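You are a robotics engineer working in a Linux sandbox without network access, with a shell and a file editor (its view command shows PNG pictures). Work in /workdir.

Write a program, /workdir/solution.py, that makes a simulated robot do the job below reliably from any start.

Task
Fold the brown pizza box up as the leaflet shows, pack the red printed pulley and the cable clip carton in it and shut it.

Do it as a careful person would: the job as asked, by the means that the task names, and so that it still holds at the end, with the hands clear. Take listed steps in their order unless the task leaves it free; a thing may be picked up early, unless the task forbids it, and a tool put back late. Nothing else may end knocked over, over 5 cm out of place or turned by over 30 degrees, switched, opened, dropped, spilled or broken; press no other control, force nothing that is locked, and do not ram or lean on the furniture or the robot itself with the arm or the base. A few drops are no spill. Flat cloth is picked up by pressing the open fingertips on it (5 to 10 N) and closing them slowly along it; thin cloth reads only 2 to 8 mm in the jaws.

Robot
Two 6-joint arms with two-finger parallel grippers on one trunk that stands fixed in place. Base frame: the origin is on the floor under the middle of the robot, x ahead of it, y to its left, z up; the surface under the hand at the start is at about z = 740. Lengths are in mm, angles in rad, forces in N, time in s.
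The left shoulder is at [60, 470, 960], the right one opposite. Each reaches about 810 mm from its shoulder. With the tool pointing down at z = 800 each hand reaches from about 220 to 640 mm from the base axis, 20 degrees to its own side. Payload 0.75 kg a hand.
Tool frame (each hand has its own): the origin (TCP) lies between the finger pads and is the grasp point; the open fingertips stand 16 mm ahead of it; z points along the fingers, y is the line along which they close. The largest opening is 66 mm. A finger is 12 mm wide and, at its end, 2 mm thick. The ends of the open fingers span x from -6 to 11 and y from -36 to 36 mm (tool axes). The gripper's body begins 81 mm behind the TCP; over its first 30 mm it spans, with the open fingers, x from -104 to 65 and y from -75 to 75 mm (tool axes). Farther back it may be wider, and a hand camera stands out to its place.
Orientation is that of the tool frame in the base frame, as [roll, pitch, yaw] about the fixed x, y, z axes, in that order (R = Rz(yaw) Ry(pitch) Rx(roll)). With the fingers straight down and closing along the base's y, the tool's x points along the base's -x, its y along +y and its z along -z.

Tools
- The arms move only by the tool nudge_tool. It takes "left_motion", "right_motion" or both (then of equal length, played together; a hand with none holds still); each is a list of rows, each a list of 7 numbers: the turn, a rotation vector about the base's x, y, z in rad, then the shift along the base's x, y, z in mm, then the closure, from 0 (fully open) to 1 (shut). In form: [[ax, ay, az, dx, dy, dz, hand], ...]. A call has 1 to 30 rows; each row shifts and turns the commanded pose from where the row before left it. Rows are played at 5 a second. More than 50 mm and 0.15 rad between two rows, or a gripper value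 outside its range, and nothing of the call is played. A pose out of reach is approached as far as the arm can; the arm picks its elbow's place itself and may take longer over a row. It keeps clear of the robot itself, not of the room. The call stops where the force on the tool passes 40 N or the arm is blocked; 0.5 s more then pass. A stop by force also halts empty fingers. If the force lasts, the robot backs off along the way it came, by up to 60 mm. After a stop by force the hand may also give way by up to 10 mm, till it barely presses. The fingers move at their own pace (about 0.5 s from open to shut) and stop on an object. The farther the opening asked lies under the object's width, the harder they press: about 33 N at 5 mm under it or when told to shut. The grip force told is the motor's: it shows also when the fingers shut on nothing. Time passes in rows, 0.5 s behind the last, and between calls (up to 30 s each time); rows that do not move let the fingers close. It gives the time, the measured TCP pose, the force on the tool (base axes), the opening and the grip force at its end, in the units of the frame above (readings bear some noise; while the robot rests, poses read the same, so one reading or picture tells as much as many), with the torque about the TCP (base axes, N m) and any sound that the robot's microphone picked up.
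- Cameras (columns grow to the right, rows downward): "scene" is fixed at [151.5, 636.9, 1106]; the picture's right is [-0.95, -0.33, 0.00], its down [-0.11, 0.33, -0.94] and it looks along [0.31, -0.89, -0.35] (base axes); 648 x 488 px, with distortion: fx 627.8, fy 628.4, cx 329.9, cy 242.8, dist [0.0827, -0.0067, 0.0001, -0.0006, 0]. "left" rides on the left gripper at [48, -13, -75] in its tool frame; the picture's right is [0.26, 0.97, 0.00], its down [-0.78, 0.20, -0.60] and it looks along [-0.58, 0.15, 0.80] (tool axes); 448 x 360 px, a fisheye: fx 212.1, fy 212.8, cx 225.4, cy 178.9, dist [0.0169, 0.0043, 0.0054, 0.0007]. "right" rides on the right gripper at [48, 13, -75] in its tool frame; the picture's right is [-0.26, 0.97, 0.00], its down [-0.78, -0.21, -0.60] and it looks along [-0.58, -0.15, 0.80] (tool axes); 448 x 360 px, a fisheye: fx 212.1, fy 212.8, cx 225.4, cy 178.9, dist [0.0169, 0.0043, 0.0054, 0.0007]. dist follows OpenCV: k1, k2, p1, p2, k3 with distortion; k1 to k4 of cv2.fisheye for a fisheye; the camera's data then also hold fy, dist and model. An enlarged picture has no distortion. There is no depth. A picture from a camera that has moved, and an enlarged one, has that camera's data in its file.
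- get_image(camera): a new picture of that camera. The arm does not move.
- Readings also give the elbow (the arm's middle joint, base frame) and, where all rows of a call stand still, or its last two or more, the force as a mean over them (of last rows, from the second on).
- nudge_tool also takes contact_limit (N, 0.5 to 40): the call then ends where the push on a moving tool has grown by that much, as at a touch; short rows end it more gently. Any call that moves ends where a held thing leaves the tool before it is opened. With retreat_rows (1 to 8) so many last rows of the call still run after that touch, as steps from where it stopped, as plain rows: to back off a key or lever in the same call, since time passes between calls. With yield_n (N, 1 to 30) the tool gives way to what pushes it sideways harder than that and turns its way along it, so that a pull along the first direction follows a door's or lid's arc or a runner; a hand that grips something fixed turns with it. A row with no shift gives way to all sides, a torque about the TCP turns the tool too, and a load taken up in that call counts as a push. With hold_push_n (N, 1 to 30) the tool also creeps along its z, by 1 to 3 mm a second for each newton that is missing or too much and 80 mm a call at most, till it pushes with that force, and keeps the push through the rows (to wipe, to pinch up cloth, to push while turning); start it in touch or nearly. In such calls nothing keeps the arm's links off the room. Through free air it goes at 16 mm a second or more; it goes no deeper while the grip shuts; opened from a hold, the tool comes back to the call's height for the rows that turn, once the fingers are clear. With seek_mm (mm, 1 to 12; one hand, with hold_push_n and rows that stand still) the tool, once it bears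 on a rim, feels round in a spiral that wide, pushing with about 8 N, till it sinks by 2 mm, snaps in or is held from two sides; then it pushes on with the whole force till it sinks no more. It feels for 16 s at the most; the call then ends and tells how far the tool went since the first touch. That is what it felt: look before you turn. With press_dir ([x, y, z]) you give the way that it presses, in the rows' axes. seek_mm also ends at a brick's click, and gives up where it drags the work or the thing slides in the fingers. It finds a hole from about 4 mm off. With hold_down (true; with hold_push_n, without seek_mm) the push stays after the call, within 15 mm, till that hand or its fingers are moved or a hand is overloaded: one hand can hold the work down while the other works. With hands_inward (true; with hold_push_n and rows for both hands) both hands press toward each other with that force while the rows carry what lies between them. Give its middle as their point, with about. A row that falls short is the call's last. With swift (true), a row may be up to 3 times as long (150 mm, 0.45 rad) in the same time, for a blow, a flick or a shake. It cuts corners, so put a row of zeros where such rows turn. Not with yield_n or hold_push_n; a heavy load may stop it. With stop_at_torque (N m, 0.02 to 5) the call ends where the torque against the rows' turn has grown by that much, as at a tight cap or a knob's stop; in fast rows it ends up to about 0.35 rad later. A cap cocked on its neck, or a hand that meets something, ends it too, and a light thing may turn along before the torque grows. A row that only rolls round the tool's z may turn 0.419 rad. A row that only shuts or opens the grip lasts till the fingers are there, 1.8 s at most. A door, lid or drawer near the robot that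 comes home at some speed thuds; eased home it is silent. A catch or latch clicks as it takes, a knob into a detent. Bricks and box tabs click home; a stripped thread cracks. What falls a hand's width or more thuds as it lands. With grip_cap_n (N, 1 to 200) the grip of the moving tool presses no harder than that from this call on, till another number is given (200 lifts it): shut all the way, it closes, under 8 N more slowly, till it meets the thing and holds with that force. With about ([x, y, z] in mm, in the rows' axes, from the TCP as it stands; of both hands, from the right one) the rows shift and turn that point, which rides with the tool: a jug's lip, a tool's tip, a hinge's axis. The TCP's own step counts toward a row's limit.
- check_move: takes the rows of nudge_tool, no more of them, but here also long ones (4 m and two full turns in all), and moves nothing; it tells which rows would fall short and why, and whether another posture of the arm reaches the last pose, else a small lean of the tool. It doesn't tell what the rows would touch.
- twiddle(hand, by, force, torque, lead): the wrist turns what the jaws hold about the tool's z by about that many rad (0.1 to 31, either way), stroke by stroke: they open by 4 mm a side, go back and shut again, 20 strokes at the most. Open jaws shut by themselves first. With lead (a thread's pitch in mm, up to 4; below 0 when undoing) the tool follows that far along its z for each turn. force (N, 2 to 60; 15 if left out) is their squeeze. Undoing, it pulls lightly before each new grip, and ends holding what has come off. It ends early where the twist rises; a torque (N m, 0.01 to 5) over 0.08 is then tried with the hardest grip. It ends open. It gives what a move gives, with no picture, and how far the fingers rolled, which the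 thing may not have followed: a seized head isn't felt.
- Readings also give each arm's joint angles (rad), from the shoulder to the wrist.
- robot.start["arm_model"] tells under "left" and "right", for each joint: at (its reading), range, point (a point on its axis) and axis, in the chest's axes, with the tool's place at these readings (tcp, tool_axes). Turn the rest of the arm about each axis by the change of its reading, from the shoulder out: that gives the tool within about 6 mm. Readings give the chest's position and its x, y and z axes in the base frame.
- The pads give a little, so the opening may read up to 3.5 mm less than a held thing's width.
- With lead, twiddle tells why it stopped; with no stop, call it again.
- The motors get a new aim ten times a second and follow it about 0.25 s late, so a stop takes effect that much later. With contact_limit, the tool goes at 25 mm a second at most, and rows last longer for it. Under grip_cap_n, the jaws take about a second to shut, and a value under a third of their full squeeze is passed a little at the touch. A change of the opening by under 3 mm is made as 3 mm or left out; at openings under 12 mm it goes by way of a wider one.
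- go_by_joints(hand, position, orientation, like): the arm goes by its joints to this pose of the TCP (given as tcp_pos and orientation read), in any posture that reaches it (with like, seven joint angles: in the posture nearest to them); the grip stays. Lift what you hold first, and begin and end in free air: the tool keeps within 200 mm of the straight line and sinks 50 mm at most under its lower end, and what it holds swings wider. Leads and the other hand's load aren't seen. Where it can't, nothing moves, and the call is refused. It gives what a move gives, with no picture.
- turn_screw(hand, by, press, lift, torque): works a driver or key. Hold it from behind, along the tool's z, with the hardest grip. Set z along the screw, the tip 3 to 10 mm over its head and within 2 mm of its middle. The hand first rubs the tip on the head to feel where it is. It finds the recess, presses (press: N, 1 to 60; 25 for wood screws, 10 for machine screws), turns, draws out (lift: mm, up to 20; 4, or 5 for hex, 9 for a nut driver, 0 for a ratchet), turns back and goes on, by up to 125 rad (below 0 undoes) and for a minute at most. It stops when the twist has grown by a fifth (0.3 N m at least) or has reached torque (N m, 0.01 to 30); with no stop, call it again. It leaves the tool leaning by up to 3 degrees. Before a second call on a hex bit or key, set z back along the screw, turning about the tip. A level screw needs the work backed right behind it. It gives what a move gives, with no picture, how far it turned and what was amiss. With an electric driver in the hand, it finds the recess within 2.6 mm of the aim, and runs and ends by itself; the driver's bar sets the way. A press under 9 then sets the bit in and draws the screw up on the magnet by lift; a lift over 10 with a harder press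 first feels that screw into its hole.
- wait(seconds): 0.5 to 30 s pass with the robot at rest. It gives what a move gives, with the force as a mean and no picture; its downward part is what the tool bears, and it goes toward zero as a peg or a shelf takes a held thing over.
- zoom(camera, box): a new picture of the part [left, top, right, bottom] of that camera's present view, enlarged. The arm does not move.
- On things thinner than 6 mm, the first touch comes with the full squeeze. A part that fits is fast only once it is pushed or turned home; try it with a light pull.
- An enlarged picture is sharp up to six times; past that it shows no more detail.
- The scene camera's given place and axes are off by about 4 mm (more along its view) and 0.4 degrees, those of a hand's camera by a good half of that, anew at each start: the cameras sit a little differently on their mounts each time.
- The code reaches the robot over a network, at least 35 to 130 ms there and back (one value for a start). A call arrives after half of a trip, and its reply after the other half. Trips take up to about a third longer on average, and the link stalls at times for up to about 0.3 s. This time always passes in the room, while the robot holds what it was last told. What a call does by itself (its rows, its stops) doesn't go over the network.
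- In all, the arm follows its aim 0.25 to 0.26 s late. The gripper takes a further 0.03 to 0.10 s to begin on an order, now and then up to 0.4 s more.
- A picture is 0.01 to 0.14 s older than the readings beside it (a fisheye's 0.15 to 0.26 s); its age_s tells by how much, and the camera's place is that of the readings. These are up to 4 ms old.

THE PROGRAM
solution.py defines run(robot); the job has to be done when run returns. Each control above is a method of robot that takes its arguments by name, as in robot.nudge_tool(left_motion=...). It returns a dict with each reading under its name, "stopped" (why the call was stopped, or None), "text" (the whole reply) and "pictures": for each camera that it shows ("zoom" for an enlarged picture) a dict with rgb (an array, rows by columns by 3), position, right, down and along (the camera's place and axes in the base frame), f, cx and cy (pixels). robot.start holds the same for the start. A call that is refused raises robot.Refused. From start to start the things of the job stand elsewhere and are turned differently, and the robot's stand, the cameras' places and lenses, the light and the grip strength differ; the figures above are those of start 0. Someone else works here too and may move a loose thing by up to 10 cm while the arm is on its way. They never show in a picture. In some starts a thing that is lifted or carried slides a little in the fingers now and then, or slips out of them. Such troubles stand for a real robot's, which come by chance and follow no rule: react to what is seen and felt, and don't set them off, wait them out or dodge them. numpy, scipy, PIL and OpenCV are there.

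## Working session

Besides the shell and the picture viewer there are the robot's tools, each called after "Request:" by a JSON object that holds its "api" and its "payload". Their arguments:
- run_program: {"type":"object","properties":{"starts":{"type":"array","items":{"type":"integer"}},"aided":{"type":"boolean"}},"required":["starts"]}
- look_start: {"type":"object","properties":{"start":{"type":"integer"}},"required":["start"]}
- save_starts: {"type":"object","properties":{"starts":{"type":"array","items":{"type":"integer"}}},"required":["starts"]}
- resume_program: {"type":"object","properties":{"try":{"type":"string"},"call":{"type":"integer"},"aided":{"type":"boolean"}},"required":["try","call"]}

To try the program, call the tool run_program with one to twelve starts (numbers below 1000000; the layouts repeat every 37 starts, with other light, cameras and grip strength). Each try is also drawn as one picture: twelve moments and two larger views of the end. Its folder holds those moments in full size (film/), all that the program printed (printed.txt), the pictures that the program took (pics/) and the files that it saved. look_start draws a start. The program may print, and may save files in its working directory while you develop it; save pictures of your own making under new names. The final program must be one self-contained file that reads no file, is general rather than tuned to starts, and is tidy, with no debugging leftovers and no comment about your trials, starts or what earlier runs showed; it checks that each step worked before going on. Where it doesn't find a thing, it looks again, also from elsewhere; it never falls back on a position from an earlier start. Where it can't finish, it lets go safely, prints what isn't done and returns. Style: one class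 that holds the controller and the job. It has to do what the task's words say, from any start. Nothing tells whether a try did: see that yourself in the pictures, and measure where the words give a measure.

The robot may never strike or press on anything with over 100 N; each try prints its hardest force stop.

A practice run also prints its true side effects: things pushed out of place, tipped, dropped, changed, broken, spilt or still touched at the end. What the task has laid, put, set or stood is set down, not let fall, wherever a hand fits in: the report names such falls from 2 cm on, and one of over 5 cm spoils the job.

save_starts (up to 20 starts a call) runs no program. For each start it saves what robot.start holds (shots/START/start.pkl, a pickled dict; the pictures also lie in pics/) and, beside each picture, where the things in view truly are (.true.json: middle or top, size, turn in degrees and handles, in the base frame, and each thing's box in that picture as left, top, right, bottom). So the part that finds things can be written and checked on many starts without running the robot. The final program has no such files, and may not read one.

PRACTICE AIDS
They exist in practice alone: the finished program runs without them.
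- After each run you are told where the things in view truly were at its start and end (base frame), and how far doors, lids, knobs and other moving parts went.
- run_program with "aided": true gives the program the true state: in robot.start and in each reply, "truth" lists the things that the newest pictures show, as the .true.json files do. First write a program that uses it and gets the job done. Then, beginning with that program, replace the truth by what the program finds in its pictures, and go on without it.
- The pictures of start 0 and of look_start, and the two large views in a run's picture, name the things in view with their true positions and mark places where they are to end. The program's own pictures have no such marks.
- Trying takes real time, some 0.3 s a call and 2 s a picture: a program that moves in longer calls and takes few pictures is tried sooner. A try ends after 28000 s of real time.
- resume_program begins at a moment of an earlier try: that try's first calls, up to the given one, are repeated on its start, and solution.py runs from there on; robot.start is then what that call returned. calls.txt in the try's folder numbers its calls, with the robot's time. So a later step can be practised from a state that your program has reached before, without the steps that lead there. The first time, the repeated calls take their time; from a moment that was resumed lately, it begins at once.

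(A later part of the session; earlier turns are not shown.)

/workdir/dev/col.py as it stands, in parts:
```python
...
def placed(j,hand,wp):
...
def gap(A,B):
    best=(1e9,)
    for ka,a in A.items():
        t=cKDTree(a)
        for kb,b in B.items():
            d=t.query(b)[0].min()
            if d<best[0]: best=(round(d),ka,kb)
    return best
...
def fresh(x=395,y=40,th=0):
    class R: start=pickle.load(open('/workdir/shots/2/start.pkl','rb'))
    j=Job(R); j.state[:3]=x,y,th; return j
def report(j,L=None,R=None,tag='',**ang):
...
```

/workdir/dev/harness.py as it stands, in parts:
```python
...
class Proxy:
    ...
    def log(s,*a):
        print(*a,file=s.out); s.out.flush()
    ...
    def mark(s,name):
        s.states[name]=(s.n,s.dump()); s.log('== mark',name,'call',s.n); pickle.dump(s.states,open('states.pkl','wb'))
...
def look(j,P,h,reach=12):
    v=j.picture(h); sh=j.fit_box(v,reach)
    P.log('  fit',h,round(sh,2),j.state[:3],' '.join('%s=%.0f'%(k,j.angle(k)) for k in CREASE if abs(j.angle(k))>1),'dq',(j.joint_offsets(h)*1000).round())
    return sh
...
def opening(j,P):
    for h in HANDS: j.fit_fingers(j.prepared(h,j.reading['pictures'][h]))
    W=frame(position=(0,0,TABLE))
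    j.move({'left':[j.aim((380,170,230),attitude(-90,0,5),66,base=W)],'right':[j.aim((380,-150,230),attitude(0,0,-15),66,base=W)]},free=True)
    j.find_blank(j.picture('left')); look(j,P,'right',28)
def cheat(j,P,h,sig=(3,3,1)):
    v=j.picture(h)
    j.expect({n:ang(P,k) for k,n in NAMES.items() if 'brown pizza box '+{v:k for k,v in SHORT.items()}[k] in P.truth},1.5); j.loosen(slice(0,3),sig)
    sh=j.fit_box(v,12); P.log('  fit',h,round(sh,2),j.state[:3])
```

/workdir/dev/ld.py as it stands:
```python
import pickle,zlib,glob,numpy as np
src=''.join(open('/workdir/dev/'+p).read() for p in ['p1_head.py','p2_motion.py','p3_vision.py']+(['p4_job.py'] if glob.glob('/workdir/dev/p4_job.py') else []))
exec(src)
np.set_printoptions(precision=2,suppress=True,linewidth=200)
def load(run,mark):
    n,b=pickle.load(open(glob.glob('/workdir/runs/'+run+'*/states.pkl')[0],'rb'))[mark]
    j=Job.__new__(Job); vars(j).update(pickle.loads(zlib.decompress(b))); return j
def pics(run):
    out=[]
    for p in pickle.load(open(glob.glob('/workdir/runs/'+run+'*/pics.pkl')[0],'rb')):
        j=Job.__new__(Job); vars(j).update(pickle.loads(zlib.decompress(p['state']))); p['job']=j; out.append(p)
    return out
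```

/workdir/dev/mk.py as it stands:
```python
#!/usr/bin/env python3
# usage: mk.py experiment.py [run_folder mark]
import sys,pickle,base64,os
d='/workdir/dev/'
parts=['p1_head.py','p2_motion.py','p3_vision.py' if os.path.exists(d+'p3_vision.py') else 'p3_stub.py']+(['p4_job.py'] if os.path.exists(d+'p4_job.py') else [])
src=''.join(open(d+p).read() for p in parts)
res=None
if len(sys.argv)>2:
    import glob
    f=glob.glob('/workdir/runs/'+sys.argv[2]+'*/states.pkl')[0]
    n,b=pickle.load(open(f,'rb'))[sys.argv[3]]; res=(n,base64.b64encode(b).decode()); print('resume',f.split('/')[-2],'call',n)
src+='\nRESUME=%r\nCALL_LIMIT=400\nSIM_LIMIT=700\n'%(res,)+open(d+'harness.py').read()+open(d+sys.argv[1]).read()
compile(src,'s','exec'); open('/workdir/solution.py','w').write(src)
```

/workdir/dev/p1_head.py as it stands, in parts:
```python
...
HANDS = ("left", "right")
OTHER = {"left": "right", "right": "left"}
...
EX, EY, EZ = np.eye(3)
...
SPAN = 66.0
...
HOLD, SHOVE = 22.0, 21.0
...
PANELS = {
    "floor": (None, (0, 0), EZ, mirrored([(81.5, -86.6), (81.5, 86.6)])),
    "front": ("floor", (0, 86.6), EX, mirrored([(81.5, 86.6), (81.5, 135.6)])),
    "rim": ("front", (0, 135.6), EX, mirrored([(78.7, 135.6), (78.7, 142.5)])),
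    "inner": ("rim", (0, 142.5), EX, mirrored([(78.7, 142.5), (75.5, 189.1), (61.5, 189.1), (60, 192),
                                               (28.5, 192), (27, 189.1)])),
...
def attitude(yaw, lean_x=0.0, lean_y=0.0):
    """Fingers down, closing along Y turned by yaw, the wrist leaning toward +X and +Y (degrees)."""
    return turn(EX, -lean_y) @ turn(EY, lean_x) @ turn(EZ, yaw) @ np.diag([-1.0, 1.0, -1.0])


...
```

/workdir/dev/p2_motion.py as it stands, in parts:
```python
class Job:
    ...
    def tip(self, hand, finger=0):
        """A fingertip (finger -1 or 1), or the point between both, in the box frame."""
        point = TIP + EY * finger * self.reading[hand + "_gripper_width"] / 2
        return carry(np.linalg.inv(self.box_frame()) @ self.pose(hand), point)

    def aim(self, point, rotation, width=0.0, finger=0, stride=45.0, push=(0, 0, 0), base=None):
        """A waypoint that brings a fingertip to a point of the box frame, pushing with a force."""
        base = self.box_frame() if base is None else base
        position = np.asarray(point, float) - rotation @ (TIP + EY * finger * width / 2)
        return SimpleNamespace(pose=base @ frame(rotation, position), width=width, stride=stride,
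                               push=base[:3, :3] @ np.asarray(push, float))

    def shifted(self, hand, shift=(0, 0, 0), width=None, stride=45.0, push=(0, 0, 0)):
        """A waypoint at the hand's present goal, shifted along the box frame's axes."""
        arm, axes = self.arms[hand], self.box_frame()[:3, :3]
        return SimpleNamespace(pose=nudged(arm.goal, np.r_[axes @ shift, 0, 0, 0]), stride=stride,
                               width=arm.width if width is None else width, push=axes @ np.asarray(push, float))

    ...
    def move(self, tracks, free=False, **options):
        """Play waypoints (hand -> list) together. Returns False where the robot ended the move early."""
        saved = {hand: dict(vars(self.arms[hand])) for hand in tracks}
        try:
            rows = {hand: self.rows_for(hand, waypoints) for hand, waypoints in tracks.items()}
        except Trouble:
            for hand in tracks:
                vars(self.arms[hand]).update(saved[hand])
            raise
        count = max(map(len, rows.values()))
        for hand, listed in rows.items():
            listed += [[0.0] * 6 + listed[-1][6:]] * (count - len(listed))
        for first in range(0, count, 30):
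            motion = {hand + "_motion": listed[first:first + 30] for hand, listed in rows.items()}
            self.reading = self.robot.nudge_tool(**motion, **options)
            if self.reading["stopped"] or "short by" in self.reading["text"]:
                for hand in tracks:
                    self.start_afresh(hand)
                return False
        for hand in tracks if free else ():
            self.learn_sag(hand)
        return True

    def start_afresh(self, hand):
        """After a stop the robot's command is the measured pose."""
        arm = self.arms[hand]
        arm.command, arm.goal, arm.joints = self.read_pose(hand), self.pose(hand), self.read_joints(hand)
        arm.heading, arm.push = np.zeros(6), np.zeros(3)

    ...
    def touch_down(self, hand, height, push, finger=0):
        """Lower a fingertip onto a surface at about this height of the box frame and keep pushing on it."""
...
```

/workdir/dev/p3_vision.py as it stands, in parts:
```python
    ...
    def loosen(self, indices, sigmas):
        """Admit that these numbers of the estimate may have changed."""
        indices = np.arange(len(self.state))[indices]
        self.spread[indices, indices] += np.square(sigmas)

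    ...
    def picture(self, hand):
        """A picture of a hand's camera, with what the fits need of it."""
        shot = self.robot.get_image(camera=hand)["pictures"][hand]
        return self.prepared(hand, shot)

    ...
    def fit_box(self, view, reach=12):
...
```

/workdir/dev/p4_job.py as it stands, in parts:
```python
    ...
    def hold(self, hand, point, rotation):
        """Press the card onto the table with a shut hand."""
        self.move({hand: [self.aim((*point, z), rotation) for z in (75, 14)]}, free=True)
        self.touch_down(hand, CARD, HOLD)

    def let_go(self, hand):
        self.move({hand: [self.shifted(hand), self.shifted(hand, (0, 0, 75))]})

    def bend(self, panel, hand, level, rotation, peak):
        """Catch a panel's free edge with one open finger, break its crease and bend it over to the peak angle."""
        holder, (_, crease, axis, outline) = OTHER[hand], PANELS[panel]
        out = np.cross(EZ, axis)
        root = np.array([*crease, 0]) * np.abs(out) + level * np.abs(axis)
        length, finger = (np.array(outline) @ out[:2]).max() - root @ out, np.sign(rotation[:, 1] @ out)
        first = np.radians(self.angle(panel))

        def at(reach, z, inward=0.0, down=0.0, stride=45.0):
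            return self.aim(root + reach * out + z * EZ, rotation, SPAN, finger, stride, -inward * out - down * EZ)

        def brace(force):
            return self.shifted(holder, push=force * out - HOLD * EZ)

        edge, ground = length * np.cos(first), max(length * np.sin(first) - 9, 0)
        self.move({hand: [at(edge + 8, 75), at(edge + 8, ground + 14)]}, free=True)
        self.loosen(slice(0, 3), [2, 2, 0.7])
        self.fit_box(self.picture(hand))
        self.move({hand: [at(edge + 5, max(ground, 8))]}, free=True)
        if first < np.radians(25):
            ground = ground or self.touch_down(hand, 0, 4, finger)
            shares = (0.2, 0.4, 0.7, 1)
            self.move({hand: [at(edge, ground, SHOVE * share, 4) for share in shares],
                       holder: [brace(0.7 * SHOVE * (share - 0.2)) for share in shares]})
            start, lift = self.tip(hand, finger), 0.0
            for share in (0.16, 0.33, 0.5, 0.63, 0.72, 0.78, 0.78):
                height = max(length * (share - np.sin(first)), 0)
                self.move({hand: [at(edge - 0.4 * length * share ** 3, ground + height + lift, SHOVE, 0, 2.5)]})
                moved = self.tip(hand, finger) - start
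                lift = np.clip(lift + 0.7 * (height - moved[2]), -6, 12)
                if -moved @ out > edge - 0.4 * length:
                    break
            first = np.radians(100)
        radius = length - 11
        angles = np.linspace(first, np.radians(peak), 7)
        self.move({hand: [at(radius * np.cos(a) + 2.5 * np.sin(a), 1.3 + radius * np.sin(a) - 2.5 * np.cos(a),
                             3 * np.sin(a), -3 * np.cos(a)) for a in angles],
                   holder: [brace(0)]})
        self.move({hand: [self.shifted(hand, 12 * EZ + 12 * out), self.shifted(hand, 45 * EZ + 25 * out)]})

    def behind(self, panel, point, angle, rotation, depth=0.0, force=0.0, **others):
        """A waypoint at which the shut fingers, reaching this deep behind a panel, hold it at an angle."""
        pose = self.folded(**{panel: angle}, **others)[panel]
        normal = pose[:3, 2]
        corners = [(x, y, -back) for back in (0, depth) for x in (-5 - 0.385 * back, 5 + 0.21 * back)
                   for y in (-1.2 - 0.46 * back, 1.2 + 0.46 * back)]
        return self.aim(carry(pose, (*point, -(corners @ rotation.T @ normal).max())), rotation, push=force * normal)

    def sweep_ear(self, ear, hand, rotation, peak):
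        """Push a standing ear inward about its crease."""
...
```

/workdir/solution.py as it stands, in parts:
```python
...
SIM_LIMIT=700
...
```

```bash
cd /workdir/dev; python3 - <<'E'
s=open('p2_motion.py').read()
s=s.replace('''            if self.reading["stopped"] or "short by" in self.reading["text"]:
                for hand in tracks:
                    self.start_afresh(hand)
                return False
''','''            if self.reading["stopped"] or "short by" in self.reading["text"]:
                for hand in HANDS if self.reading["stopped"] else tracks:
                    self.start_afresh(hand)
                return False
''')
open('p2_motion.py','w').write(s)
s=open('p4_job.py').read()
a=s.index('    def bend('); b=s.index('    def behind(')
s=s[:a]+'''    def bend(self, panel, hand, level, rotation, peak):
        """Catch a panel's free edge with one open finger, break its crease and bend it over to the peak angle."""
        holder, (_, crease, axis, outline) = OTHER[hand], PANELS[panel]
        out = np.cross(EZ, axis)
        root = np.array([*crease, 0]) * np.abs(out) + level * np.abs(axis)
        length, finger = (np.array(outline) @ out[:2]).max() - root @ out, np.sign(rotation[:, 1] @ out)
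        first = np.radians(self.angle(panel))

        def at(reach, z, inward=0.0, down=0.0, stride=45.0, width=SPAN):
            return self.aim(root + reach * out + z * EZ, rotation, width, finger, stride, -inward * out - down * EZ)

        def brace(force):
            return self.shifted(holder, push=force * out - HOLD * EZ)

        edge, ground = length * np.cos(first), max(length * np.sin(first) - 9, 0)
        self.move({hand: [at(edge + 8, 75), at(edge + 8, ground + 14)]}, free=True)
        self.loosen(slice(0, 3), [2, 2, 0.7])
        self.fit_box(self.picture(hand))
        self.move({hand: [at(edge + 5, max(ground, 8))]}, free=True)
        ground = ground or self.touch_down(hand, 0, 4, finger)
        if length * np.sin(first) < 4:
            shares = (0.2, 0.4, 0.7, 1)
            self.move({hand: [at(edge, ground, SHOVE * share, 4) for share in shares],
                       holder: [brace(0.7 * SHOVE * (share - 0.2)) for share in shares]})
            start, lift = self.tip(hand, finger), 0.0
            for angle in np.radians([10, 20, 28, 34]):
                height = length * np.sin(angle)
                self.move({hand: [at(length * np.cos(angle), ground + height + lift, SHOVE, 0, 2.5)]})
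                lift = np.clip(lift + 0.7 * (height - self.tip(hand, finger)[2] + start[2]), -6, 12)
            self.move({hand: [at(length * np.cos(0.45), ground + length * 0.4, 0.7 * SHOVE), at(length, ground + 9, 5), at(length + 6, ground + 7)],
                       holder: [brace(8), brace(3), brace(0)]})
            self.robot.log('cracked'); self.picture(hand)
            self.touch_down(hand, 0, 4, finger)
            first = np.radians(9)
        self.move({hand: [at(length * np.cos(first), ground, 4, 4), at(length * np.cos(first), ground, 9, 4)]})
        reserve = length * np.sin(first) - max(length * np.sin(first) - 9, 0)
        angles = np.radians(np.linspace(np.degrees(first), 70, 16))
        force = np.interp(angles, np.radians([10, 25, 45, 65]), [10, 14, 12, 6])
        self.move({hand: [at(length * np.cos(a) - 1, length * np.sin(a) - reserve + 1, f, 0) for a, f in zip(angles, force)],
                   holder: [brace(0.5 * f) for f in force]})
        radius = length - 10
        angles = np.radians(np.linspace(75, peak, 8))
        self.move({hand: [at(radius * np.cos(a) + 2.5 * np.sin(a), 1.3 + radius * np.sin(a) - 2.5 * np.cos(a),
                             4 * np.sin(a), -4 * np.cos(a), width=30) for a in angles],
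                   holder: [brace(0)]})
        self.move({hand: [self.shifted(hand, 12 * EZ + 12 * out), self.shifted(hand, 45 * EZ + 25 * out)]})

'''+s[b:]
open('p4_job.py','w').write(s)
E
cat > t4.py <<'E'
from col import *
for bx,by in ((385,40),(416,74),(395,110),(385,-10)):
  j=fresh(bx,by,0); print(bx,by)
  for sg,R in ((1,attitude(-82,8,28)),(-1,attitude(-98,-8,18))):
    for B in (attitude(-90,0,-40),attitude(-90,-15*sg,-42),attitude(-90+15*sg,-10*sg,-42),attitude(-90-15*sg,-10*sg,-42)):
        H=j.aim((-18*sg,10,2.6),B)
        print(sg,[gap(placed(j,'left',j.aim(p,R,w,sg))[0],placed(j,'right',H)[0])[0] for p,w in (((sg*125,25,20),66),((sg*86,-8,35),66),((sg*50,25,26),30))],end=' ')
        report(j,None,H,near_wall=0,far_wall=78*(sg<0))
E
python3 t4.py
```

```text
385 40
1 [44, 1, 21]  | r q[0.9 0.9 1.5 1.1 0.5 1.6] reach 490 minx 195 z 20 card(19, bracket, lid)
1 [67, 20, 36]  | r q[1.  0.8 1.6 1.9 0.2 0.8] reach 458 minx 168 z 7 card(6, bracket, lid)
1 [52, 16, 36]  | r q[0.9 0.8 1.6 1.5 0.2 0.9] reach 466 minx 178 z 12 card(11, bracket, lid)
1 [51, 2, 34]  | r q[0.9 0.8 1.6 1.5 0.2 1.4] reach 465 minx 177 z 11 card(10, bracket, lid)
-1 [39, 7, 27]  | r q[0.8 0.9 1.3 1.  0.6 1.7] reach 513 minx 213 z 20 card(3, rail, far wall)
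-1 [56, 17, 36]  | r q[0.8 1.1 1.  0.9 0.9 1.7] reach 553 minx 243 z 7 card(1, rail, far wall)
-1 [39, 4, 33]  | r q[0.8 1.  1.2 1.  0.8 1.9] reach 537 minx 233 z 12 card(1, rail, far wall)
-1 [62, 17, 29]  | r q[0.8 1.  1.1 1.  0.8 1.4] reach 538 minx 234 z 11 card(1, bracket, far back ear)
416 74
1 [44, 1, 21]  | r q[0.9 1.  1.2 0.9 0.6 1.8] reach 536 minx 208 z 20 card(19, bracket, lid)
1 [67, 20, 36]  | r q[1.  0.9 1.4 1.1 0.2 1.6] reach 503 minx 181 z 7 card(6, bracket, lid)
1 [52, 16, 36]  | r q[0.9 0.9 1.3 1.  0.3 1.4] reach 512 minx 191 z 12 card(11, bracket, lid)
1 [51, 2, 34]  | r q[0.9 0.9 1.3 1.  0.3 1.9] reach 511 minx 190 z 11 card(10, bracket, lid)
-1 [39, 7, 27]  | r q[0.8 1.1 1.  0.8 0.7 1.9] reach 559 minx 226 z 20 card(3, rail, far wall)
-1 [56, 17, 36]  | r q[0.8 1.3 0.5 0.8 1.1 1.9] LIM reach 599 minx 254 z 7 card(1, rail, far wall)
-1 [39, 4, 33]  | r q[0.8 1.2 0.8 0.8 0.9 2.1] reach 583 minx 245 z 12 card(1, rail, far wall)
-1 [62, 17, 29]  | r q[0.8 1.2 0.7 0.8 0.9 1.6] reach 584 minx 246 z 11 card(1, bracket, far back ear)
395 110
1 [44, 1, 21]  | r q[1.  1.1 1.  0.8 0.6 2. ] reach 552 minx 195 z 20 card(19, bracket, lid)
1 [67, 20, 36]  | r q[1.  1.  1.3 0.6 0.2 2.1] reach 522 minx 167 z 7 card(6, bracket, lid)
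1 [52, 16, 36]  | r q[1.  1.  1.2 0.8 0.3 1.7] reach 529 minx 177 z 12 card(11, bracket, lid)
1 [51, 2, 34]  | r q[1.  1.  1.2 0.8 0.3 2.2] reach 529 minx 176 z 11 card(10, bracket, lid)
-1 [39, 7, 27]  | r q[0.9 1.1 0.9 0.7 0.7 2. ] reach 573 minx 213 z 20 card(3, rail, far wall)
-1 [56, 17, 36]  | r q[0.8 1.4 0.5 0.8 1.1 2. ] LIM reach 610 minx 238 z 7 MISS3 card(1, rail, far wall)
-1 [39, 4, 33]  | r q[0.9 1.3 0.6 0.8 1.  2.3] LIM reach 594 minx 231 z 12 card(1, rail, far wall)
-1 [62, 17, 29]  | r q[0.8 1.3 0.6 0.8 1.  1.7] LIM reach 596 minx 232 z 11 card(1, bracket, far back ear)
385 -10
1 [44, 1, 21]  | r q[0.8 0.8 1.7 1.2 0.5 1.3] reach 453 minx 199 z 20 card(19, bracket, lid)
1 [67, 20, 36]  | r q[0.9 0.7 1.8 2.3 0.2 0.4] reach 418 minx 174 z 7 card(6, bracket, lid)
1 [52, 16, 36]  | r q[0.9 0.7 1.8 1.8 0.3 0.5] reach 427 minx 183 z 12 card(11, bracket, lid)
1 [51, 2, 34]  | r q[0.9 0.7 1.8 1.8 0.3 1. ] reach 426 minx 182 z 11 card(10, bracket, lid)
-1 [39, 7, 27]  | r q[0.8 0.8 1.5 1.1 0.5 1.4] reach 478 minx 217 z 20 card(3, rail, far wall)
-1 [56, 17, 36]  | r q[0.7 1.  1.3 1.  0.9 1.5] reach 520 minx 247 z 7 card(1, rail, far wall)
-1 [39, 4, 33]  | r q[0.7 0.9 1.4 1.  0.8 1.7] reach 503 minx 237 z 12 card(1, rail, far wall)
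-1 [62, 17, 29]  | r q[0.7 0.9 1.4 1.  0.8 1.2] reach 505 minx 238 z 11 card(1, bracket, far back ear)
```

```bash
cd /workdir/dev; cat > e10.py <<'E'
CALL_LIMIT=150; SIM_LIMIT=260
def experiment(j,P):
    opening(j,P)
    B=attitude(-90,0,-37)
    j.move({'right':[j.aim((5,-20,70),B,66)],'left':[j.aim((100,50,90),attitude(-82,8,28),66,1)]},free=True)
    look(j,P,'left'); look(j,P,'right')
    j.hold('right',(-18,12),B)
    j.bend('far wall','left',25,attitude(-82,8,28),142)
    j.let_go('right')
    cheat(j,P,'left')
    j.hold('right',(12,12),B)
    j.bend('near wall','left',25,attitude(-98,-8,18),142)
    j.move({'left':[j.aim((0,70,130),attitude(-90,0,15),0)]},free=True)
    cheat(j,P,'left')
    P.mark('walls')
    for ear in ('near front ear','far front ear'):
        j.sweep_ear(ear,'left',attitude(-90,0,22),155)
        j.move({'left':[j.aim((0,70,130),attitude(-90,0,15),66)]},free=True)
        cheat(j,P,'left')
    P.mark('ears')
E
./mk.py e10.py
```

```text
(no output)
```

Request:
{"api": "run_program", "payload": {"starts": [2,9], "aided": true}}

```text
start 2: the program ran to its end; ended at 80 s after 62 calls; force stops 1, the hardest at 54 N; side effects: order box is still touched; picture: runs/026_start2/film.png
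truly, at the start (base frame, mm): brown pizza box middle [416.0, 74.0, 741.0], turned -180.0 degrees; red printed pulley middle [619.0, -61.0, 748.0], turned 167.0 degrees; brown pizza box inside top [416.0, 72.0, 743.0], turned -180.0 degrees; cable clip carton middle [584.0, 223.0, 748.0], turned 111.0 degrees; purple bed glue middle [287.0, -635.0, 787.0], turned -90.0 degrees; bed cleaner bottle middle [350.0, -590.0, 789.0], turned -90.0 degrees; red oil bottle middle [287.0, -700.0, 784.0], turned -90.0 degrees; orange dusting brush middle [287.0, -765.0, 782.0], turned -90.0 degrees; brown pizza box inner wall middle [415.0, 240.0, 741.0], turned to 0.0 degrees (shut 90.0, open 0.0); brown pizza box wall top middle [415.0, 213.0, 741.0], turned to -0.0 degrees (shut 90.0, open 0.0); brown pizza box front wall middle [415.0, 185.0, 741.0], turned to -0.0 degrees (shut 90.0, open 0.0); red scrap tray middle [505.0, 395.0, 754.0], turned -90.0 degrees; brown pizza box left front ear middle [521.0, 187.0, 741.0], turned to -0.0 degrees (shut 90.0, open 0.0); brown pizza box right front ear middle [309.0, 186.0, 741.0], turned to -0.0 degrees (shut 90.0, open 0.0); teal caddy middle [495.0, -491.0, 757.0], turned -90.0 degrees; white carrying handle middle [325.0, -445.0, 790.0], turned 0.0 degrees
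truly, at the end (base frame, mm): brown pizza box middle [458.0, 73.0, 741.0], turned 175.0 degrees; red printed pulley middle [619.0, -61.0, 748.0], turned 167.0 degrees; brown pizza box inside top [458.0, 71.0, 743.0], turned 175.0 degrees; cable clip carton middle [584.0, 223.0, 748.0], turned 111.0 degrees; brown pizza box right side middle [360.0, 82.0, 759.0], turned to 44.4 degrees (shut 90.0, open 0.0); brown pizza box front wall middle [469.0, 184.0, 741.0], turned to 0.0 degrees (shut 90.0, open 0.0); brown pizza box left side middle [549.0, 65.0, 764.0], turned to 68.0 degrees (shut 90.0, open 0.0); brown pizza box back wall middle [448.0, -38.0, 741.0], turned to 0.1 degrees (shut 90.0, open 0.0); brown pizza box right front ear middle [370.0, 194.0, 759.0], turned to 0.0 degrees (shut 90.0, open 0.0); brown pizza box right back ear middle [349.0, -28.0, 759.0], turned to 0.1 degrees (shut 90.0, open 0.0); brown pizza box wall top middle [471.0, 212.0, 742.0], turned to -0.0 degrees (shut 90.0, open 0.0); brown pizza box left front ear middle [560.0, 176.0, 764.0], turned to -1.2 degrees (shut 90.0, open 0.0); brown pizza box left back ear middle [539.0, -46.0, 764.0], turned to -1.3 degrees (shut 90.0, open 0.0); brown pizza box inner wall middle [474.0, 239.0, 742.0], turned to -0.0 degrees (shut 90.0, open 0.0); brown pizza box lid middle [438.0, -143.0, 742.0], turned to -0.1 degrees (shut 90.0, open 0.0); brown pizza box right lid wing middle [342.0, -137.0, 742.0], turned to 0.0 degrees (shut 90.0, open 0.0)
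truly, parts that move: brown pizza box inner wall turns from 90 (shut) to 0 (open) degrees: 0 at the start, 0 to 0 on the way, -0 at the end; brown pizza box wall top turns from 90 (shut) to 0 (open) degrees: -0 at the start, -0 to -0 on the way, -0 at the end; brown pizza box front wall turns from 90 (shut) to 0 (open) degrees: -0 at the start, -0 to -0 on the way, 0 at the end; brown pizza box left front ear turns from 90 (shut) to 0 (open) degrees: -0 at the start, -1.3 to -0 on the way, -1.2 at the end; brown pizza box right front ear turns from 90 (shut) to 0 (open) degrees: -0 at the start, -0 to -0 on the way, 0 at the end; brown pizza box lid turns from 90 (shut) to 0 (open) degrees: 0 at the start, -0.1 to 0 on the way, -0.1 at the end; brown pizza box right lid wing turns from 90 (shut) to 0 (open) degrees: 0 at the start, 0 to 0 on the way, 0 at the end; brown pizza box lid flap turns from 90 (shut) to 0 (open) degrees: 0 at the start, 0 to 0 on the way, 0 at the end

start 9: the program ran to its end; ended at 80 s after 63 calls; force stops 2, the hardest at 47 N; side effects: none; picture: runs/026_start9/film.png
truly, at the start (base frame, mm): brown pizza box middle [393.0, 12.0, 741.0], turned 178.0 degrees; red printed pulley middle [570.0, -9.0, 748.0], turned 13.0 degrees; brown pizza box inside top [393.0, 11.0, 743.0], turned 178.0 degrees; cable clip carton middle [612.0, -105.0, 748.0], turned 76.0 degrees; brown pizza box right front ear middle [291.0, 128.0, 741.0], turned to -0.0 degrees (shut 90.0, open 0.0); brown pizza box front wall middle [396.0, 123.0, 741.0], turned to -0.0 degrees (shut 90.0, open 0.0); brown pizza box wall top middle [397.0, 151.0, 741.0], turned to -0.0 degrees (shut 90.0, open 0.0); brown pizza box right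 side middle [287.0, 16.0, 741.0], turned to 0.0 degrees (shut 90.0, open 0.0); brown pizza box inner wall middle [398.0, 179.0, 741.0], turned to 0.0 degrees (shut 90.0, open 0.0); brown pizza box left front ear middle [502.0, 121.0, 741.0], turned to -0.0 degrees (shut 90.0, open 0.0); brown pizza box left side middle [499.0, 9.0, 741.0], turned to 0.0 degrees (shut 90.0, open 0.0); brown pizza box right back ear middle [283.0, -95.0, 741.0], turned to 0.0 degrees (shut 90.0, open 0.0); brown pizza box back wall middle [389.0, -99.0, 741.0], turned to -0.0 degrees (shut 90.0, open 0.0); brown pizza box right lid wing middle [290.0, -205.0, 741.0], turned to 0.0 degrees (shut 90.0, open 0.0); brown pizza box lid middle [386.0, -205.0, 741.0], turned to 0.0 degrees (shut 90.0, open 0.0); red scrap tray middle [455.0, 295.0, 754.0], turned -90.0 degrees
truly, at the end (base frame, mm): brown pizza box middle [413.0, 14.0, 742.0], turned 179.0 degrees; red printed pulley middle [573.0, -10.0, 748.0], turned 15.0 degrees; brown pizza box inside top [413.0, 12.0, 743.0], turned 179.0 degrees; cable clip carton middle [612.0, -105.0, 748.0], turned 76.0 degrees; brown pizza box left side middle [519.0, 12.0, 745.0], turned to 7.6 degrees (shut 90.0, open 0.0); brown pizza box front wall middle [415.0, 125.0, 742.0], turned to 0.1 degrees (shut 90.0, open 0.0); brown pizza box back wall middle [411.0, -97.0, 742.0], turned to -0.0 degrees (shut 90.0, open 0.0); brown pizza box right side middle [307.0, 16.0, 741.0], turned to -0.0 degrees (shut 90.0, open 0.0); brown pizza box wall top middle [416.0, 153.0, 742.0], turned to -0.0 degrees (shut 90.0, open 0.0); brown pizza box left front ear middle [521.0, 124.0, 745.0], turned to 0.0 degrees (shut 90.0, open 0.0); brown pizza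 box inner wall middle [416.0, 180.0, 742.0], turned to -0.0 degrees (shut 90.0, open 0.0); brown pizza box left back ear middle [517.0, -99.0, 745.0], turned to 0.3 degrees (shut 90.0, open 0.0); brown pizza box right front ear middle [309.0, 128.0, 742.0], turned to 0.0 degrees (shut 90.0, open 0.0); brown pizza box right back ear middle [305.0, -95.0, 742.0], turned to 0.3 degrees (shut 90.0, open 0.0); brown pizza box lid middle [409.0, -203.0, 741.0], turned to 0.0 degrees (shut 90.0, open 0.0); red scrap tray middle [455.0, 295.0, 754.0], turned -90.0 degrees
truly, parts that move: brown pizza box right front ear turns from 90 (shut) to 0 (open) degrees: -0 at the start, -0 to 0.2 on the way, 0 at the end; brown pizza box front wall turns from 90 (shut) to 0 (open) degrees: -0 at the start, -0 to 0.4 on the way, 0.1 at the end; brown pizza box wall top turns from 90 (shut) to 0 (open) degrees: -0 at the start, -0 to -0 on the way, -0 at the end; brown pizza box right side turns from 90 (shut) to 0 (open) degrees: 0 at the start, 0 to 0.3 on the way, -0 at the end; brown pizza box inner wall turns from 90 (shut) to 0 (open) degrees: 0 at the start, 0 to 0 on the way, -0 at the end; brown pizza box left front ear turns from 90 (shut) to 0 (open) degrees: -0 at the start, -0.1 to -0 on the way, 0 at the end; brown pizza box left side turns from 90 (shut) to 0 (open) degrees: 0 at the start, 0 to 11.3 on the way, 7.6 at the end; brown pizza box right back ear turns from 90 (shut) to 0 (open) degrees: 0 at the start, 0 to 0.3 on the way, 0.3 at the end
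```

```bash
cd /workdir; W=200 ./lgs 026 62
```

```text
/workdir/runs/026_start2
#9 11s R tip[-16.8 13.4 5.9] lag[-0.1 -0.1 0.2] F[-6.4 -7.3 26.3] w0 box[417 75 741] 0 
#10 13s L tip[101.4 23.9 16.9] lag[-4.5 0.6 -3.3] F[-2.8 1.2 1.9] w66 box[417 75 741] 0 
#11 pic left box[417 75 741] 0 
#12 14s L tip[101.2 21.7 14.2] lag[-1.9 -1.5 0.1] F[-0.8 0.2 1.5] w66 box[417 75 741] 0 
#13 15s L tip[104.3 21 9.4] lag[1.1 -1.9 3.1] F[-2.7 3.7 12.5] w64 box[417 75 741] 0 
#14 16s L tip[103.8 21.2 9.5] lag[-0.4 -0 0.2] F[-8.9 5.1 8.7] w65 box[417 75 741] 0 
#15 17s L tip[97.9 22.4 9.2] lag[-0.4 -0.6 -0.4] F[17.6 3.7 2.1] w66 R tip[-17.6 12.6 5.8] lag[0.2 -0.6 0.2] F[-16.7 -6.3 28.3] w0 box[417 75 741] 0 
#16 19s L tip[96.8 23.1 16] lag[-0.7 -0 -2.1] F[25.8 -1.4 -3.9] w66 box[417 76 741] 0 fS=7.7
#17 20s L tip[94.9 22.9 25.6] lag[-0.3 -0.2 -2] F[23 -0.9 -2.4] w66 box[417 76 741] 0 fS=19.6
#18 21s L tip[91.4 23.1 33.7] lag[-0.9 -0.1 -0.5] F[20.3 2.3 0.5] w66 box[417 76 741] 0 fS=30.0
#19 22s L tip[87.9 23.1 38.9] lag[-1.9 -0 1.1] F[20.1 2.1 2.7] w66 box[417 76 741] 0 fS=37.5
#20 24s L tip[107.9 26.2 17.6] lag[3.6 3.2 1] F[-6.7 4 1] w66 R tip[-17.2 13.7 5.9] lag[0.6 0.5 0.2] F[-5.3 -7 24.7] w0 box[417 76 741] 1 fS=10.8
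cracked
#21 pic left box[417 76 741] 1 fS=10.8
#22 25s L tip[109.8 26.3 9.3] lag[5.4 3.4 3.3] F[-6.5 5.6 10.6] w65 box[417 76 741] 1 fS=10.8
#23 26s L tip[109.8 26.7 9.7] lag[0.3 0.3 0.3] F[-7.8 3.6 8.4] w65 box[417 76 741] 1 fS=10.8
#24 27s L tip[99 25.3 9.4] lag[1.4 2.3 -0.2] F[7.9 3 6.5] w66 box[417 76 741] 1 fS=10.8
#25 31s L tip[61 20 40.4] lag[-3.7 -3.2 -5.2] F[11.2 -3.4 -4.5] w66 R tip[-17.1 13.7 5.9] lag[0.8 0.5 0.2] F[-9.1 -8.2 26.8] w0 box[417 76 741] 1 fS=72.9
#26 33s L tip[41.6 22.3 33.8] lag[3.8 -1.6 3.7] F[9.5 -4.9 2] w31 R tip[-17.1 14.1 5.8] lag[0.8 0.9 0.1] F[-1.7 -5.9 28.8] w0 box[417 76 741] 1 fS=135.0 fFE=-1.0 fBE=-1.0
#27 34s L tip[63.1 27 69.5] lag[0.5 3 -5.6] F[1 -0.7 -2.4] w30 box[417 76 741] 1 fS=70.4 fFE=-1.3 fBE=-1.4
#28 35s R tip[-17.7 13.7 73.8] lag[0.2 0.5 -6.9] F[1 1.1 -2.1] w0 box[417 76 741] 1 fS=68.5 fFE=-1.3 fBE=-1.4
#29 pic left box[417 76 741] 1 fS=68.5 fFE=-1.3 fBE=-1.4
 fit left 0.99 [415.4 70.1 0.4]
#30 37s R tip[16.9 9.1 12.7] lag[4.8 -2.9 -1.2] F[-4.3 -4.4 2.5] w0 box[417 76 741] 1 fS=68.5 fFE=-1.3 fBE=-1.4
#31 38s R tip[16.7 11.6 5.9] lag[4.5 -0.5 3.2] F[-7.2 -8.2 28.2] w0 box[417 76 741] 1 fS=68.5 fFE=-1.3 fBE=-1.4
#32 39s R tip[16.6 11.6 5.8] lag[0.1 0.1 0.1] F[-7.3 -8.8 27.5] w0 box[417 76 741] 1 fS=68.5 fFE=-1.3 fBE=-1.3
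#33 41s L tip[-106.4 20.4 25.5] lag[-0.4 -1.2 5.7] F[1.3 -0.1 2] w66 box[417 76 741] 1 fS=68.5 fFE=-1.3 fBE=-1.3
#34 pic left box[417 76 741] 1 fS=68.5 fFE=-1.3 fBE=-1.3
#35 42s L tip[-101.7 22.2 15.1] lag[1.5 0.4 1.3] F[-1.7 2.7 1.8] w66 box[417 76 741] 1 fS=68.5 fFE=-1.3 fBE=-1.3
#36 43s L tip[-101.7 23.2 8.8] lag[1.5 1.2 3.1] F[-5.7 9.9 15.5] w66 box[417 76 741] 1 fS=68.5 fFE=-1.3 fBE=-1.3
#37 44s L tip[-102.1 23.8 8.7] lag[-0.3 0.5 -0.1] F[0.9 -1.7 -0.5] w66 box[417 76 741] 1 fS=68.5 fFE=-1.3 fBE=-1.3
#38 45s L tip[-96.6 25.6 8.5] lag[1.9 3.5 -0.4] F[-24.9 5 8.9] w66 R tip[15.1 11 5.6] lag[0.4 1.3 -0.2] F[10.6 -2.8 25.4] w0 box[417 76 741] 1 fS=68.5 fFE=-1.3 fBE=-1.3
#39 47s L tip[-95 27.7 12.4] lag[2.7 5.5 -5.1] F[-19.4 -1.4 -4.6] w66 box[418 77 741] 0 nS=4.7 fS=68.5 fFE=-1.3 fBE=-1.3
#40 48s L tip[-91.8 27.7 26.9] lag[3.7 5.6 -2.1] F[-20.9 -0.4 -1.2] w66 box[419 77 741] 0 nS=22.2 fS=68.5 fFE=-1.3 fBE=-1.3
#41 50s L tip[-87 28 35.9] lag[5.6 6 1.7] F[-21.6 3.5 4.5] w66 box[419 77 741] 0 nS=34.0 fS=68.5 fFE=-1.3 fBE=-1.3
#42 51s L tip[-79.2 27.8 45.2] lag[10.6 5.8 9.5] F[-24 8.4 14.1] w66 box[419 77 741] 0 nS=48.0 fS=68.5 fFE=-1.3 fBE=-1.3
#43 52s L tip[-56.3 30.3 47.9] lag[47.1 8.9 31.7] F[-1.4 0.3 -3.6] w66 R tip[17.9 10 7.6] lag[3.1 0.3 1.8] F[0.6 -0.3 2.8] w0 box[424 78 742] -2 nS=71.4 fS=68.3 fFE=-1.3 fBE=-1.3 !! stopped in row 3 (
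cracked
#44 pic left box[427 79 742] -4 nS=71.7 fS=68.2 fFE=-1.3 fBE=-1.3
#45 54s L tip[-45.6 26.1 18.5] lag[10.2 -4 11.1] F[-0.3 0.3 2] w66 box[453 72 741] -5 nS=44.4 fS=68.0 fFE=-1.3 fBE=-1.3
#46 54s L tip[-35.7 25.8 25.5] lag[10 -0.5 7] F[0.2 -0.2 -3.5] w66 box[458 71 741] -5 nS=44.4 fS=68.0 fFE=-1.3 fBE=-1.3
#47 56s L tip[-65.1 31.7 20.8] lag[31.8 9.7 11.7] F[2.3 -2.9 -4.2] w66 box[458 71 741] -5 nS=44.4 fS=68.0 fFE=-1.3 fBE=-1.3
#48 60s L tip[-34.7 28 61.7] lag[29.4 6.2 16.4] F[-2.5 3.2 1] w66 R tip[17.5 12.4 6.1] lag[-0.3 2.2 -1.8] F[1.8 -5 23.9] w0 box[458 73 741] -5 nS=44.4 fS=68.0 fFE=-1.3 fBE=-1.3
#49 62s L tip[-18.8 27 39.9] lag[18.2 3.4 9.9] F[-3.8 3.2 1.5] w30 R tip[17.6 12.1 6] lag[-0.3 1.9 -1.8] F[-1.6 -3.2 23.4] w0 box[458 73 741] -5 nS=44.4 fS=68.0 fFE=-1.3 fBE=-1.3
#50 63s L tip[-47.7 20.6 86.6] lag[14.2 -3 11.5] F[2.6 -3.8 -1.9] w30 box[458 73 741] -5 nS=44.4 fS=68.0 fFE=-1.3 fBE=-1.3
#51 64s L tip[17.5 71.4 141.2] lag[16.9 1.2 11.2] F[-3.6 4 -0.1] w0 box[458 73 741] -5 nS=44.4 fS=68.0 fFE=-1.3 fBE=-1.3
#52 pic left box[458 73 741] -5 nS=44.4 fS=68.0 fFE=-1.3 fBE=-1.3
 fit left 0.0 [417.1 71.9 0.3]
== mark walls call 52
#53 66s L tip[-122.2 120.4 11.9] lag[1.5 2.1 11.7] F[-0.7 -0.1 1.7] w0 box[458 73 741] -5 nS=44.4 fS=68.0 fFE=-1.3 fBE=-1.3
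#54 70s L tip[-91.7 44.9 34.8] lag[-3.5 -0.9 -1.9] F[-0.9 1 1.9] w0 box[458 73 741] -5 nS=44.4 fS=68.0 fFE=-1.3 fBE=-1.3
#55 71s L tip[-88.2 44.5 83.4] lag[0.1 -1.3 -3.2] F[0 0.2 -3.2] w0 box[458 73 741] -5 nS=44.4 fS=68.0 fFE=-1.3 fBE=-1.3
#56 72s L tip[1.2 65.5 124.6] lag[1.3 -4.4 -5.4] F[-3.4 3.2 0] w66 box[458 73 741] -5 nS=44.4 fS=68.0 fFE=-1.3 fBE=-1.3
#57 pic left box[458 73 741] -5 nS=44.4 fS=68.0 fFE=-1.3 fBE=-1.3
 fit left 0.28 [417.1 71.9 0.3]
#58 74s L tip[118.6 115.9 13.7] lag[-1.3 -2.1 -3.8] F[-0.4 0.7 1.6] w0 box[458 73 741] -5 nS=44.4 fS=68.0 fFE=-1.3 fBE=-1.3
#59 78s L tip[71.6 45.4 36] lag[-1 -0.8 -0.8] F[-4.7 3.2 1.5] w0 box[458 73 741] -5 nS=44.4 fS=68.0 fFE=-1.3 fBE=-1.3
#60 79s L tip[71.5 43.9 81.4] lag[-0.9 -2.3 -5.3] F[-0.5 0.9 -3.1] w0 box[458 73 741] -5 nS=44.4 fS=68.0 fFE=-1.2 fBE=-1.3
#61 80s L tip[1.4 65.5 129.6] lag[1.3 -4.5 -0.4] F[3.7 -2.8 -1.6] w66 box[458 73 741] -5 nS=44.4 fS=68.0 fFE=-1.2 fBE=-1.3
#62 pic left box[458 73 741] -5 nS=44.4 fS=68.0 fFE=-1.2 fBE=-1.3
 fit left 0.37 [417.1 71.9 0.3]
== mark ears call 62
/workdir/runs/026_start9
#10 12s L tip[99.1 22.4 14.1] lag[-6.7 -0.9 -6.1] F[-7.6 4.9 4.3] w66 box[394 14 741] -2 
#11 pic left box[394 14 741] -2 
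#12 14s L tip[102.4 22.2 11.9] lag[-0.6 -0.9 -2.3] F[-5.1 2.6 0.8] w66 box[394 14 741] -2 
#13 14s L tip[105.2 21.8 10.2] lag[1.9 -1.3 4] F[-0.5 2 8.5] w65 box[394 14 741] -2 
#14 16s L tip[105.3 21.7 10.4] lag[0.2 -0.2 0.2] F[-6.5 4.5 6.4] w65 box[394 14 741] -2 
#15 17s L tip[98.1 23.9 10.7] lag[-0.2 0.9 0.1] F[21.6 0.3 3.3] w66 R tip[-17.8 15.1 8.3] lag[2.7 0.2 1.2] F[-11.2 0.3 18.5] w0 box[394 14 741] -2 
#16 18s L tip[98.5 23 10.1] lag[0.9 -0 -9] F[7.4 -4.9 3] w66 box[393 13 741] -2 !! stopped in row 1 (left hand): the arm was blocked (hand on something outside); the commanded pose is now the measured
#17 20s L tip[50.3 -11.5 26] lag[-44.3 -35.1 -7.7] F[13.5 -3.3 -2.2] w65 box[392 14 741] -2 
#18 22s L tip[45.8 -12.7 31.7] lag[-45.8 -36.3 -10] F[8.8 -2.8 -4.5] w65 box[392 14 741] -2 
#19 23s L tip[44.2 -12.6 37.9] lag[-44.9 -36.3 -10.4] F[12.8 -6 -6.1] w65 box[392 14 741] -2 
#20 25s L tip[114.4 24.7 27.2] lag[9.6 1.7 9.8] F[-8 5.9 1.1] w66 R tip[-18 19.6 7.6] lag[-2 5.5 -0.4] F[-6.4 -8.2 26.6] w0 box[398 15 741] -2 
cracked
#21 pic left box[398 15 741] -2 
#22 26s L tip[114.6 25.2 9.3] lag[9.7 2.1 4.4] F[-5.3 4 1.5] w66 box[399 15 741] -2 
#23 27s L tip[114.6 25.1 9.1] lag[9.8 2.1 6.2] F[-9.2 5.3 5.3] w66 box[399 15 741] -2 
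#24 28s L tip[119.6 27.4 10.4] lag[5.1 2.1 1.3] F[-9.1 4.8 1.7] w66 box[399 15 741] -2 
#25 29s L tip[103.2 27.2 9.4] lag[5.1 4 -1] F[18.5 -3.8 -1.4] w66 box[399 15 741] -2 
#26 32s L tip[52.4 9.8 46.4] lag[-12.6 -13.4 0.9] F[8.2 -6.4 -2.9] w66 R tip[-17.7 20.1 7.6] lag[-1.7 6 -0.3] F[-6.6 -6.4 24.9] w0 box[399 15 741] -2 fS=11.3
#27 35s L tip[35.3 21.5 29] lag[-2.6 -2.9 -1] F[6.6 -4.7 -2.7] w30 R tip[-17.7 20.1 7.6] lag[-1.7 6.1 -0.3] F[-2.8 -5.2 25.9] w0 box[399 15 741] -2 fS=11.3
#28 36s L tip[70 24.1 78.6] lag[6.9 -0.1 3.6] F[1.1 -1 -2.4] w30 box[399 15 741] -2 fS=11.3
#29 37s R tip[-14.3 20.4 82.9] lag[1.6 6.4 -0.1] F[-0.8 1.4 -3.3] w0 box[399 15 741] -2 fS=11.3
#30 pic left box[399 15 741] -2 fS=11.3
 fit left 1.0 [404.4 19 -2.5]
#31 38s R tip[17.7 13.6 18.9] lag[5.7 1.3 4.5] F[-2.7 -2.6 1.5] w0 box[399 15 741] -2 fS=11.3
#32 40s R tip[17.4 13.6 7.8] lag[5.3 1.4 5.4] F[-7.7 -12.8 33.3] w0 box[400 16 741] -2 fS=11.3
#33 40s R tip[17.3 13.9 7.9] lag[0.2 0.4 0.1] F[-9.3 -14.2 30.1] w0 box[400 16 741] -2 fS=11.3
#34 42s L tip[-102 17.5 33.9] lag[3.6 -4.1 14.1] F[-0.4 -0.3 1.9] w66 box[400 16 741] -2 fS=11.3
#35 pic left box[400 16 741] -2 fS=11.3
#36 43s L tip[-99.1 21.6 18.2] lag[3.7 -0.3 4.4] F[-2.7 3.9 1.8] w66 box[400 16 741] -2 fS=11.3
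#37 44s L tip[-99.9 22.1 11.1] lag[3.1 0.1 4.8] F[-4.9 8.2 16.5] w66 box[400 17 741] -2 fS=11.3
#38 45s L tip[-100.8 24.3 10.6] lag[-0.8 2 -0.5] F[-0.4 1.2 -1.6] w66 box[400 17 741] -2 fS=11.3
#39 47s L tip[-96.2 26.4 10.5] lag[2.1 4.1 -0.2] F[-23.4 3.4 7] w66 R tip[14.3 13.2 7.2] lag[1 0 -0.5] F[5.7 -9.7 27.8] w0 box[400 17 741] -2 fS=11.3
#40 48s L tip[-94.8 29.8 10.2] lag[2.8 7.4 -8.9] F[-2.4 3.8 6.9] w66 box[402 17 741] -3 fS=11.3 !! stopped in row 3 (left hand): the arm was blocked (hand on something outside); the commanded pose is 
#41 50s L tip[-37.2 50.5 34.2] lag[57.3 28.5 0.6] F[-1.2 -0.5 -4.1] w66 box[414 16 741] -5 fS=11.3
#42 52s L tip[-32.2 53.1 36.4] lag[59.5 31.1 0.3] F[-0 0.4 -4.1] w66 box[414 16 741] -5 fS=11.3
#43 53s L tip[-29.9 52.9 39.9] lag[59.2 30.9 0.3] F[-0.2 -0.3 -4] w66 box[414 16 741] -5 fS=11.3
#44 54s L tip[-105.5 15 18] lag[-1.4 -6.8 0.3] F[0.6 -0.5 0.7] w66 R tip[18.5 13.1 7.7] lag[3.4 -1.3 -0.4] F[-8.9 -12.7 31.3] w0 box[413 17 741] -5 fS=11.3
cracked
#45 pic left box[413 17 741] -5 fS=11.3
#46 55s L tip[-105.8 15 10.9] lag[-1.7 -6.6 4.9] F[-4.7 9.8 24.7] w66 box[414 17 741] -5 fS=11.3
#47 56s L tip[-105.9 14.8 10.8] lag[0.1 -0.5 -0.1] F[-5 11.5 13.8] w66 box[414 17 741] -5 fS=11.3
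#48 57s L tip[-80.4 28.5 11.1] lag[17 6.5 0.4] F[-2.1 -2 0.5] w66 box[415 17 741] -5 fS=11.3
#49 61s L tip[-48 27.6 42.2] lag[16.8 5.7 -3] F[-3.5 4.1 0.8] w66 R tip[19.9 14.1 7.7] lag[4.8 -0.4 -0.5] F[2.5 -3.2 27.8] w0 box[415 18 741] -5 fS=11.3
#50 63s L tip[-34.7 26.3 19.7] lag[3 2.6 -10.2] F[-3.2 3.3 2.3] w30 R tip[20 14.3 7.7] lag[4.9 -0.2 -0.5] F[-2.3 -4.9 30.1] w0 box[415 18 741] -5 fS=11.3
#51 64s L tip[-63.8 18.8 67.5] lag[-1 -4.7 -7.3] F[3.7 -4 -2.3] w30 box[415 18 741] -5 fS=11.3
#52 66s L tip[2.3 64.6 123.7] lag[2.3 -5.2 -6.3] F[-4.5 3.7 1.1] w0 box[415 18 741] -5 fS=11.3
#53 pic left box[415 18 741] -5 fS=11.3
 fit left 0.93 [417.8 22.9 -5.4]
== mark walls call 53
#54 68s L tip[-109.5 112.1 7.6] lag[1.2 -6.4 35.7] F[0.7 -2.7 0.8] w0 box[415 18 741] -5 fS=11.3 !! stopped in row 6 (left hand): the force on the tool passed its limit at 40 N (the readings are from 
#55 69s L tip[-108.3 110.6 7.5] lag[2.4 65.9 -13.2] F[-0.4 -0.6 5.2] w0 box[417 17 742] -5 fS=11.3 !! stopped in row 3 (left hand): the force on the tool passed its limit at 47 N (the readings are fro
#56 70s L tip[-106.1 112.4 56.3] lag[2.3 1.6 -1.2] F[3.8 -2.2 -3.8] w0 box[417 17 742] -5 fS=11.3
#57 72s L tip[1.1 73.3 124.6] lag[1.2 3.1 -5.4] F[-4.8 3.3 0.2] w66 box[417 17 742] -5 fS=11.3
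#58 pic left box[417 17 742] -5 fS=11.3
 fit left 0.95 [421.6 22.7 -5.6]
#59 74s L tip[128.1 111.4 6.2] lag[11.1 -6.7 28.8] F[-12.2 6.4 25.3] w0 box[421 17 742] -9 
#60 77s L tip[99.6 50 7.3] lag[-6.6 4.2 -19.1] F[-9.5 6.6 6.1] w0 box[415 12 742] -2 fS=0.5
#61 78s L tip[99.1 49.5 43.6] lag[-6.9 3.5 -32.7] F[-4.6 2.3 0.5] w0 box[413 14 742] -1 fS=7.6
#62 80s L tip[-5.7 72.1 107.3] lag[-5.3 1.5 -22.8] F[5.1 -3.6 -0.4] w66 box[413 14 742] -1 fS=7.6
#63 pic left box[413 14 742] -1 fS=7.6
 fit left 0.99 [417 21.5 -1.7]
== mark ears call 63
06:30:07
```

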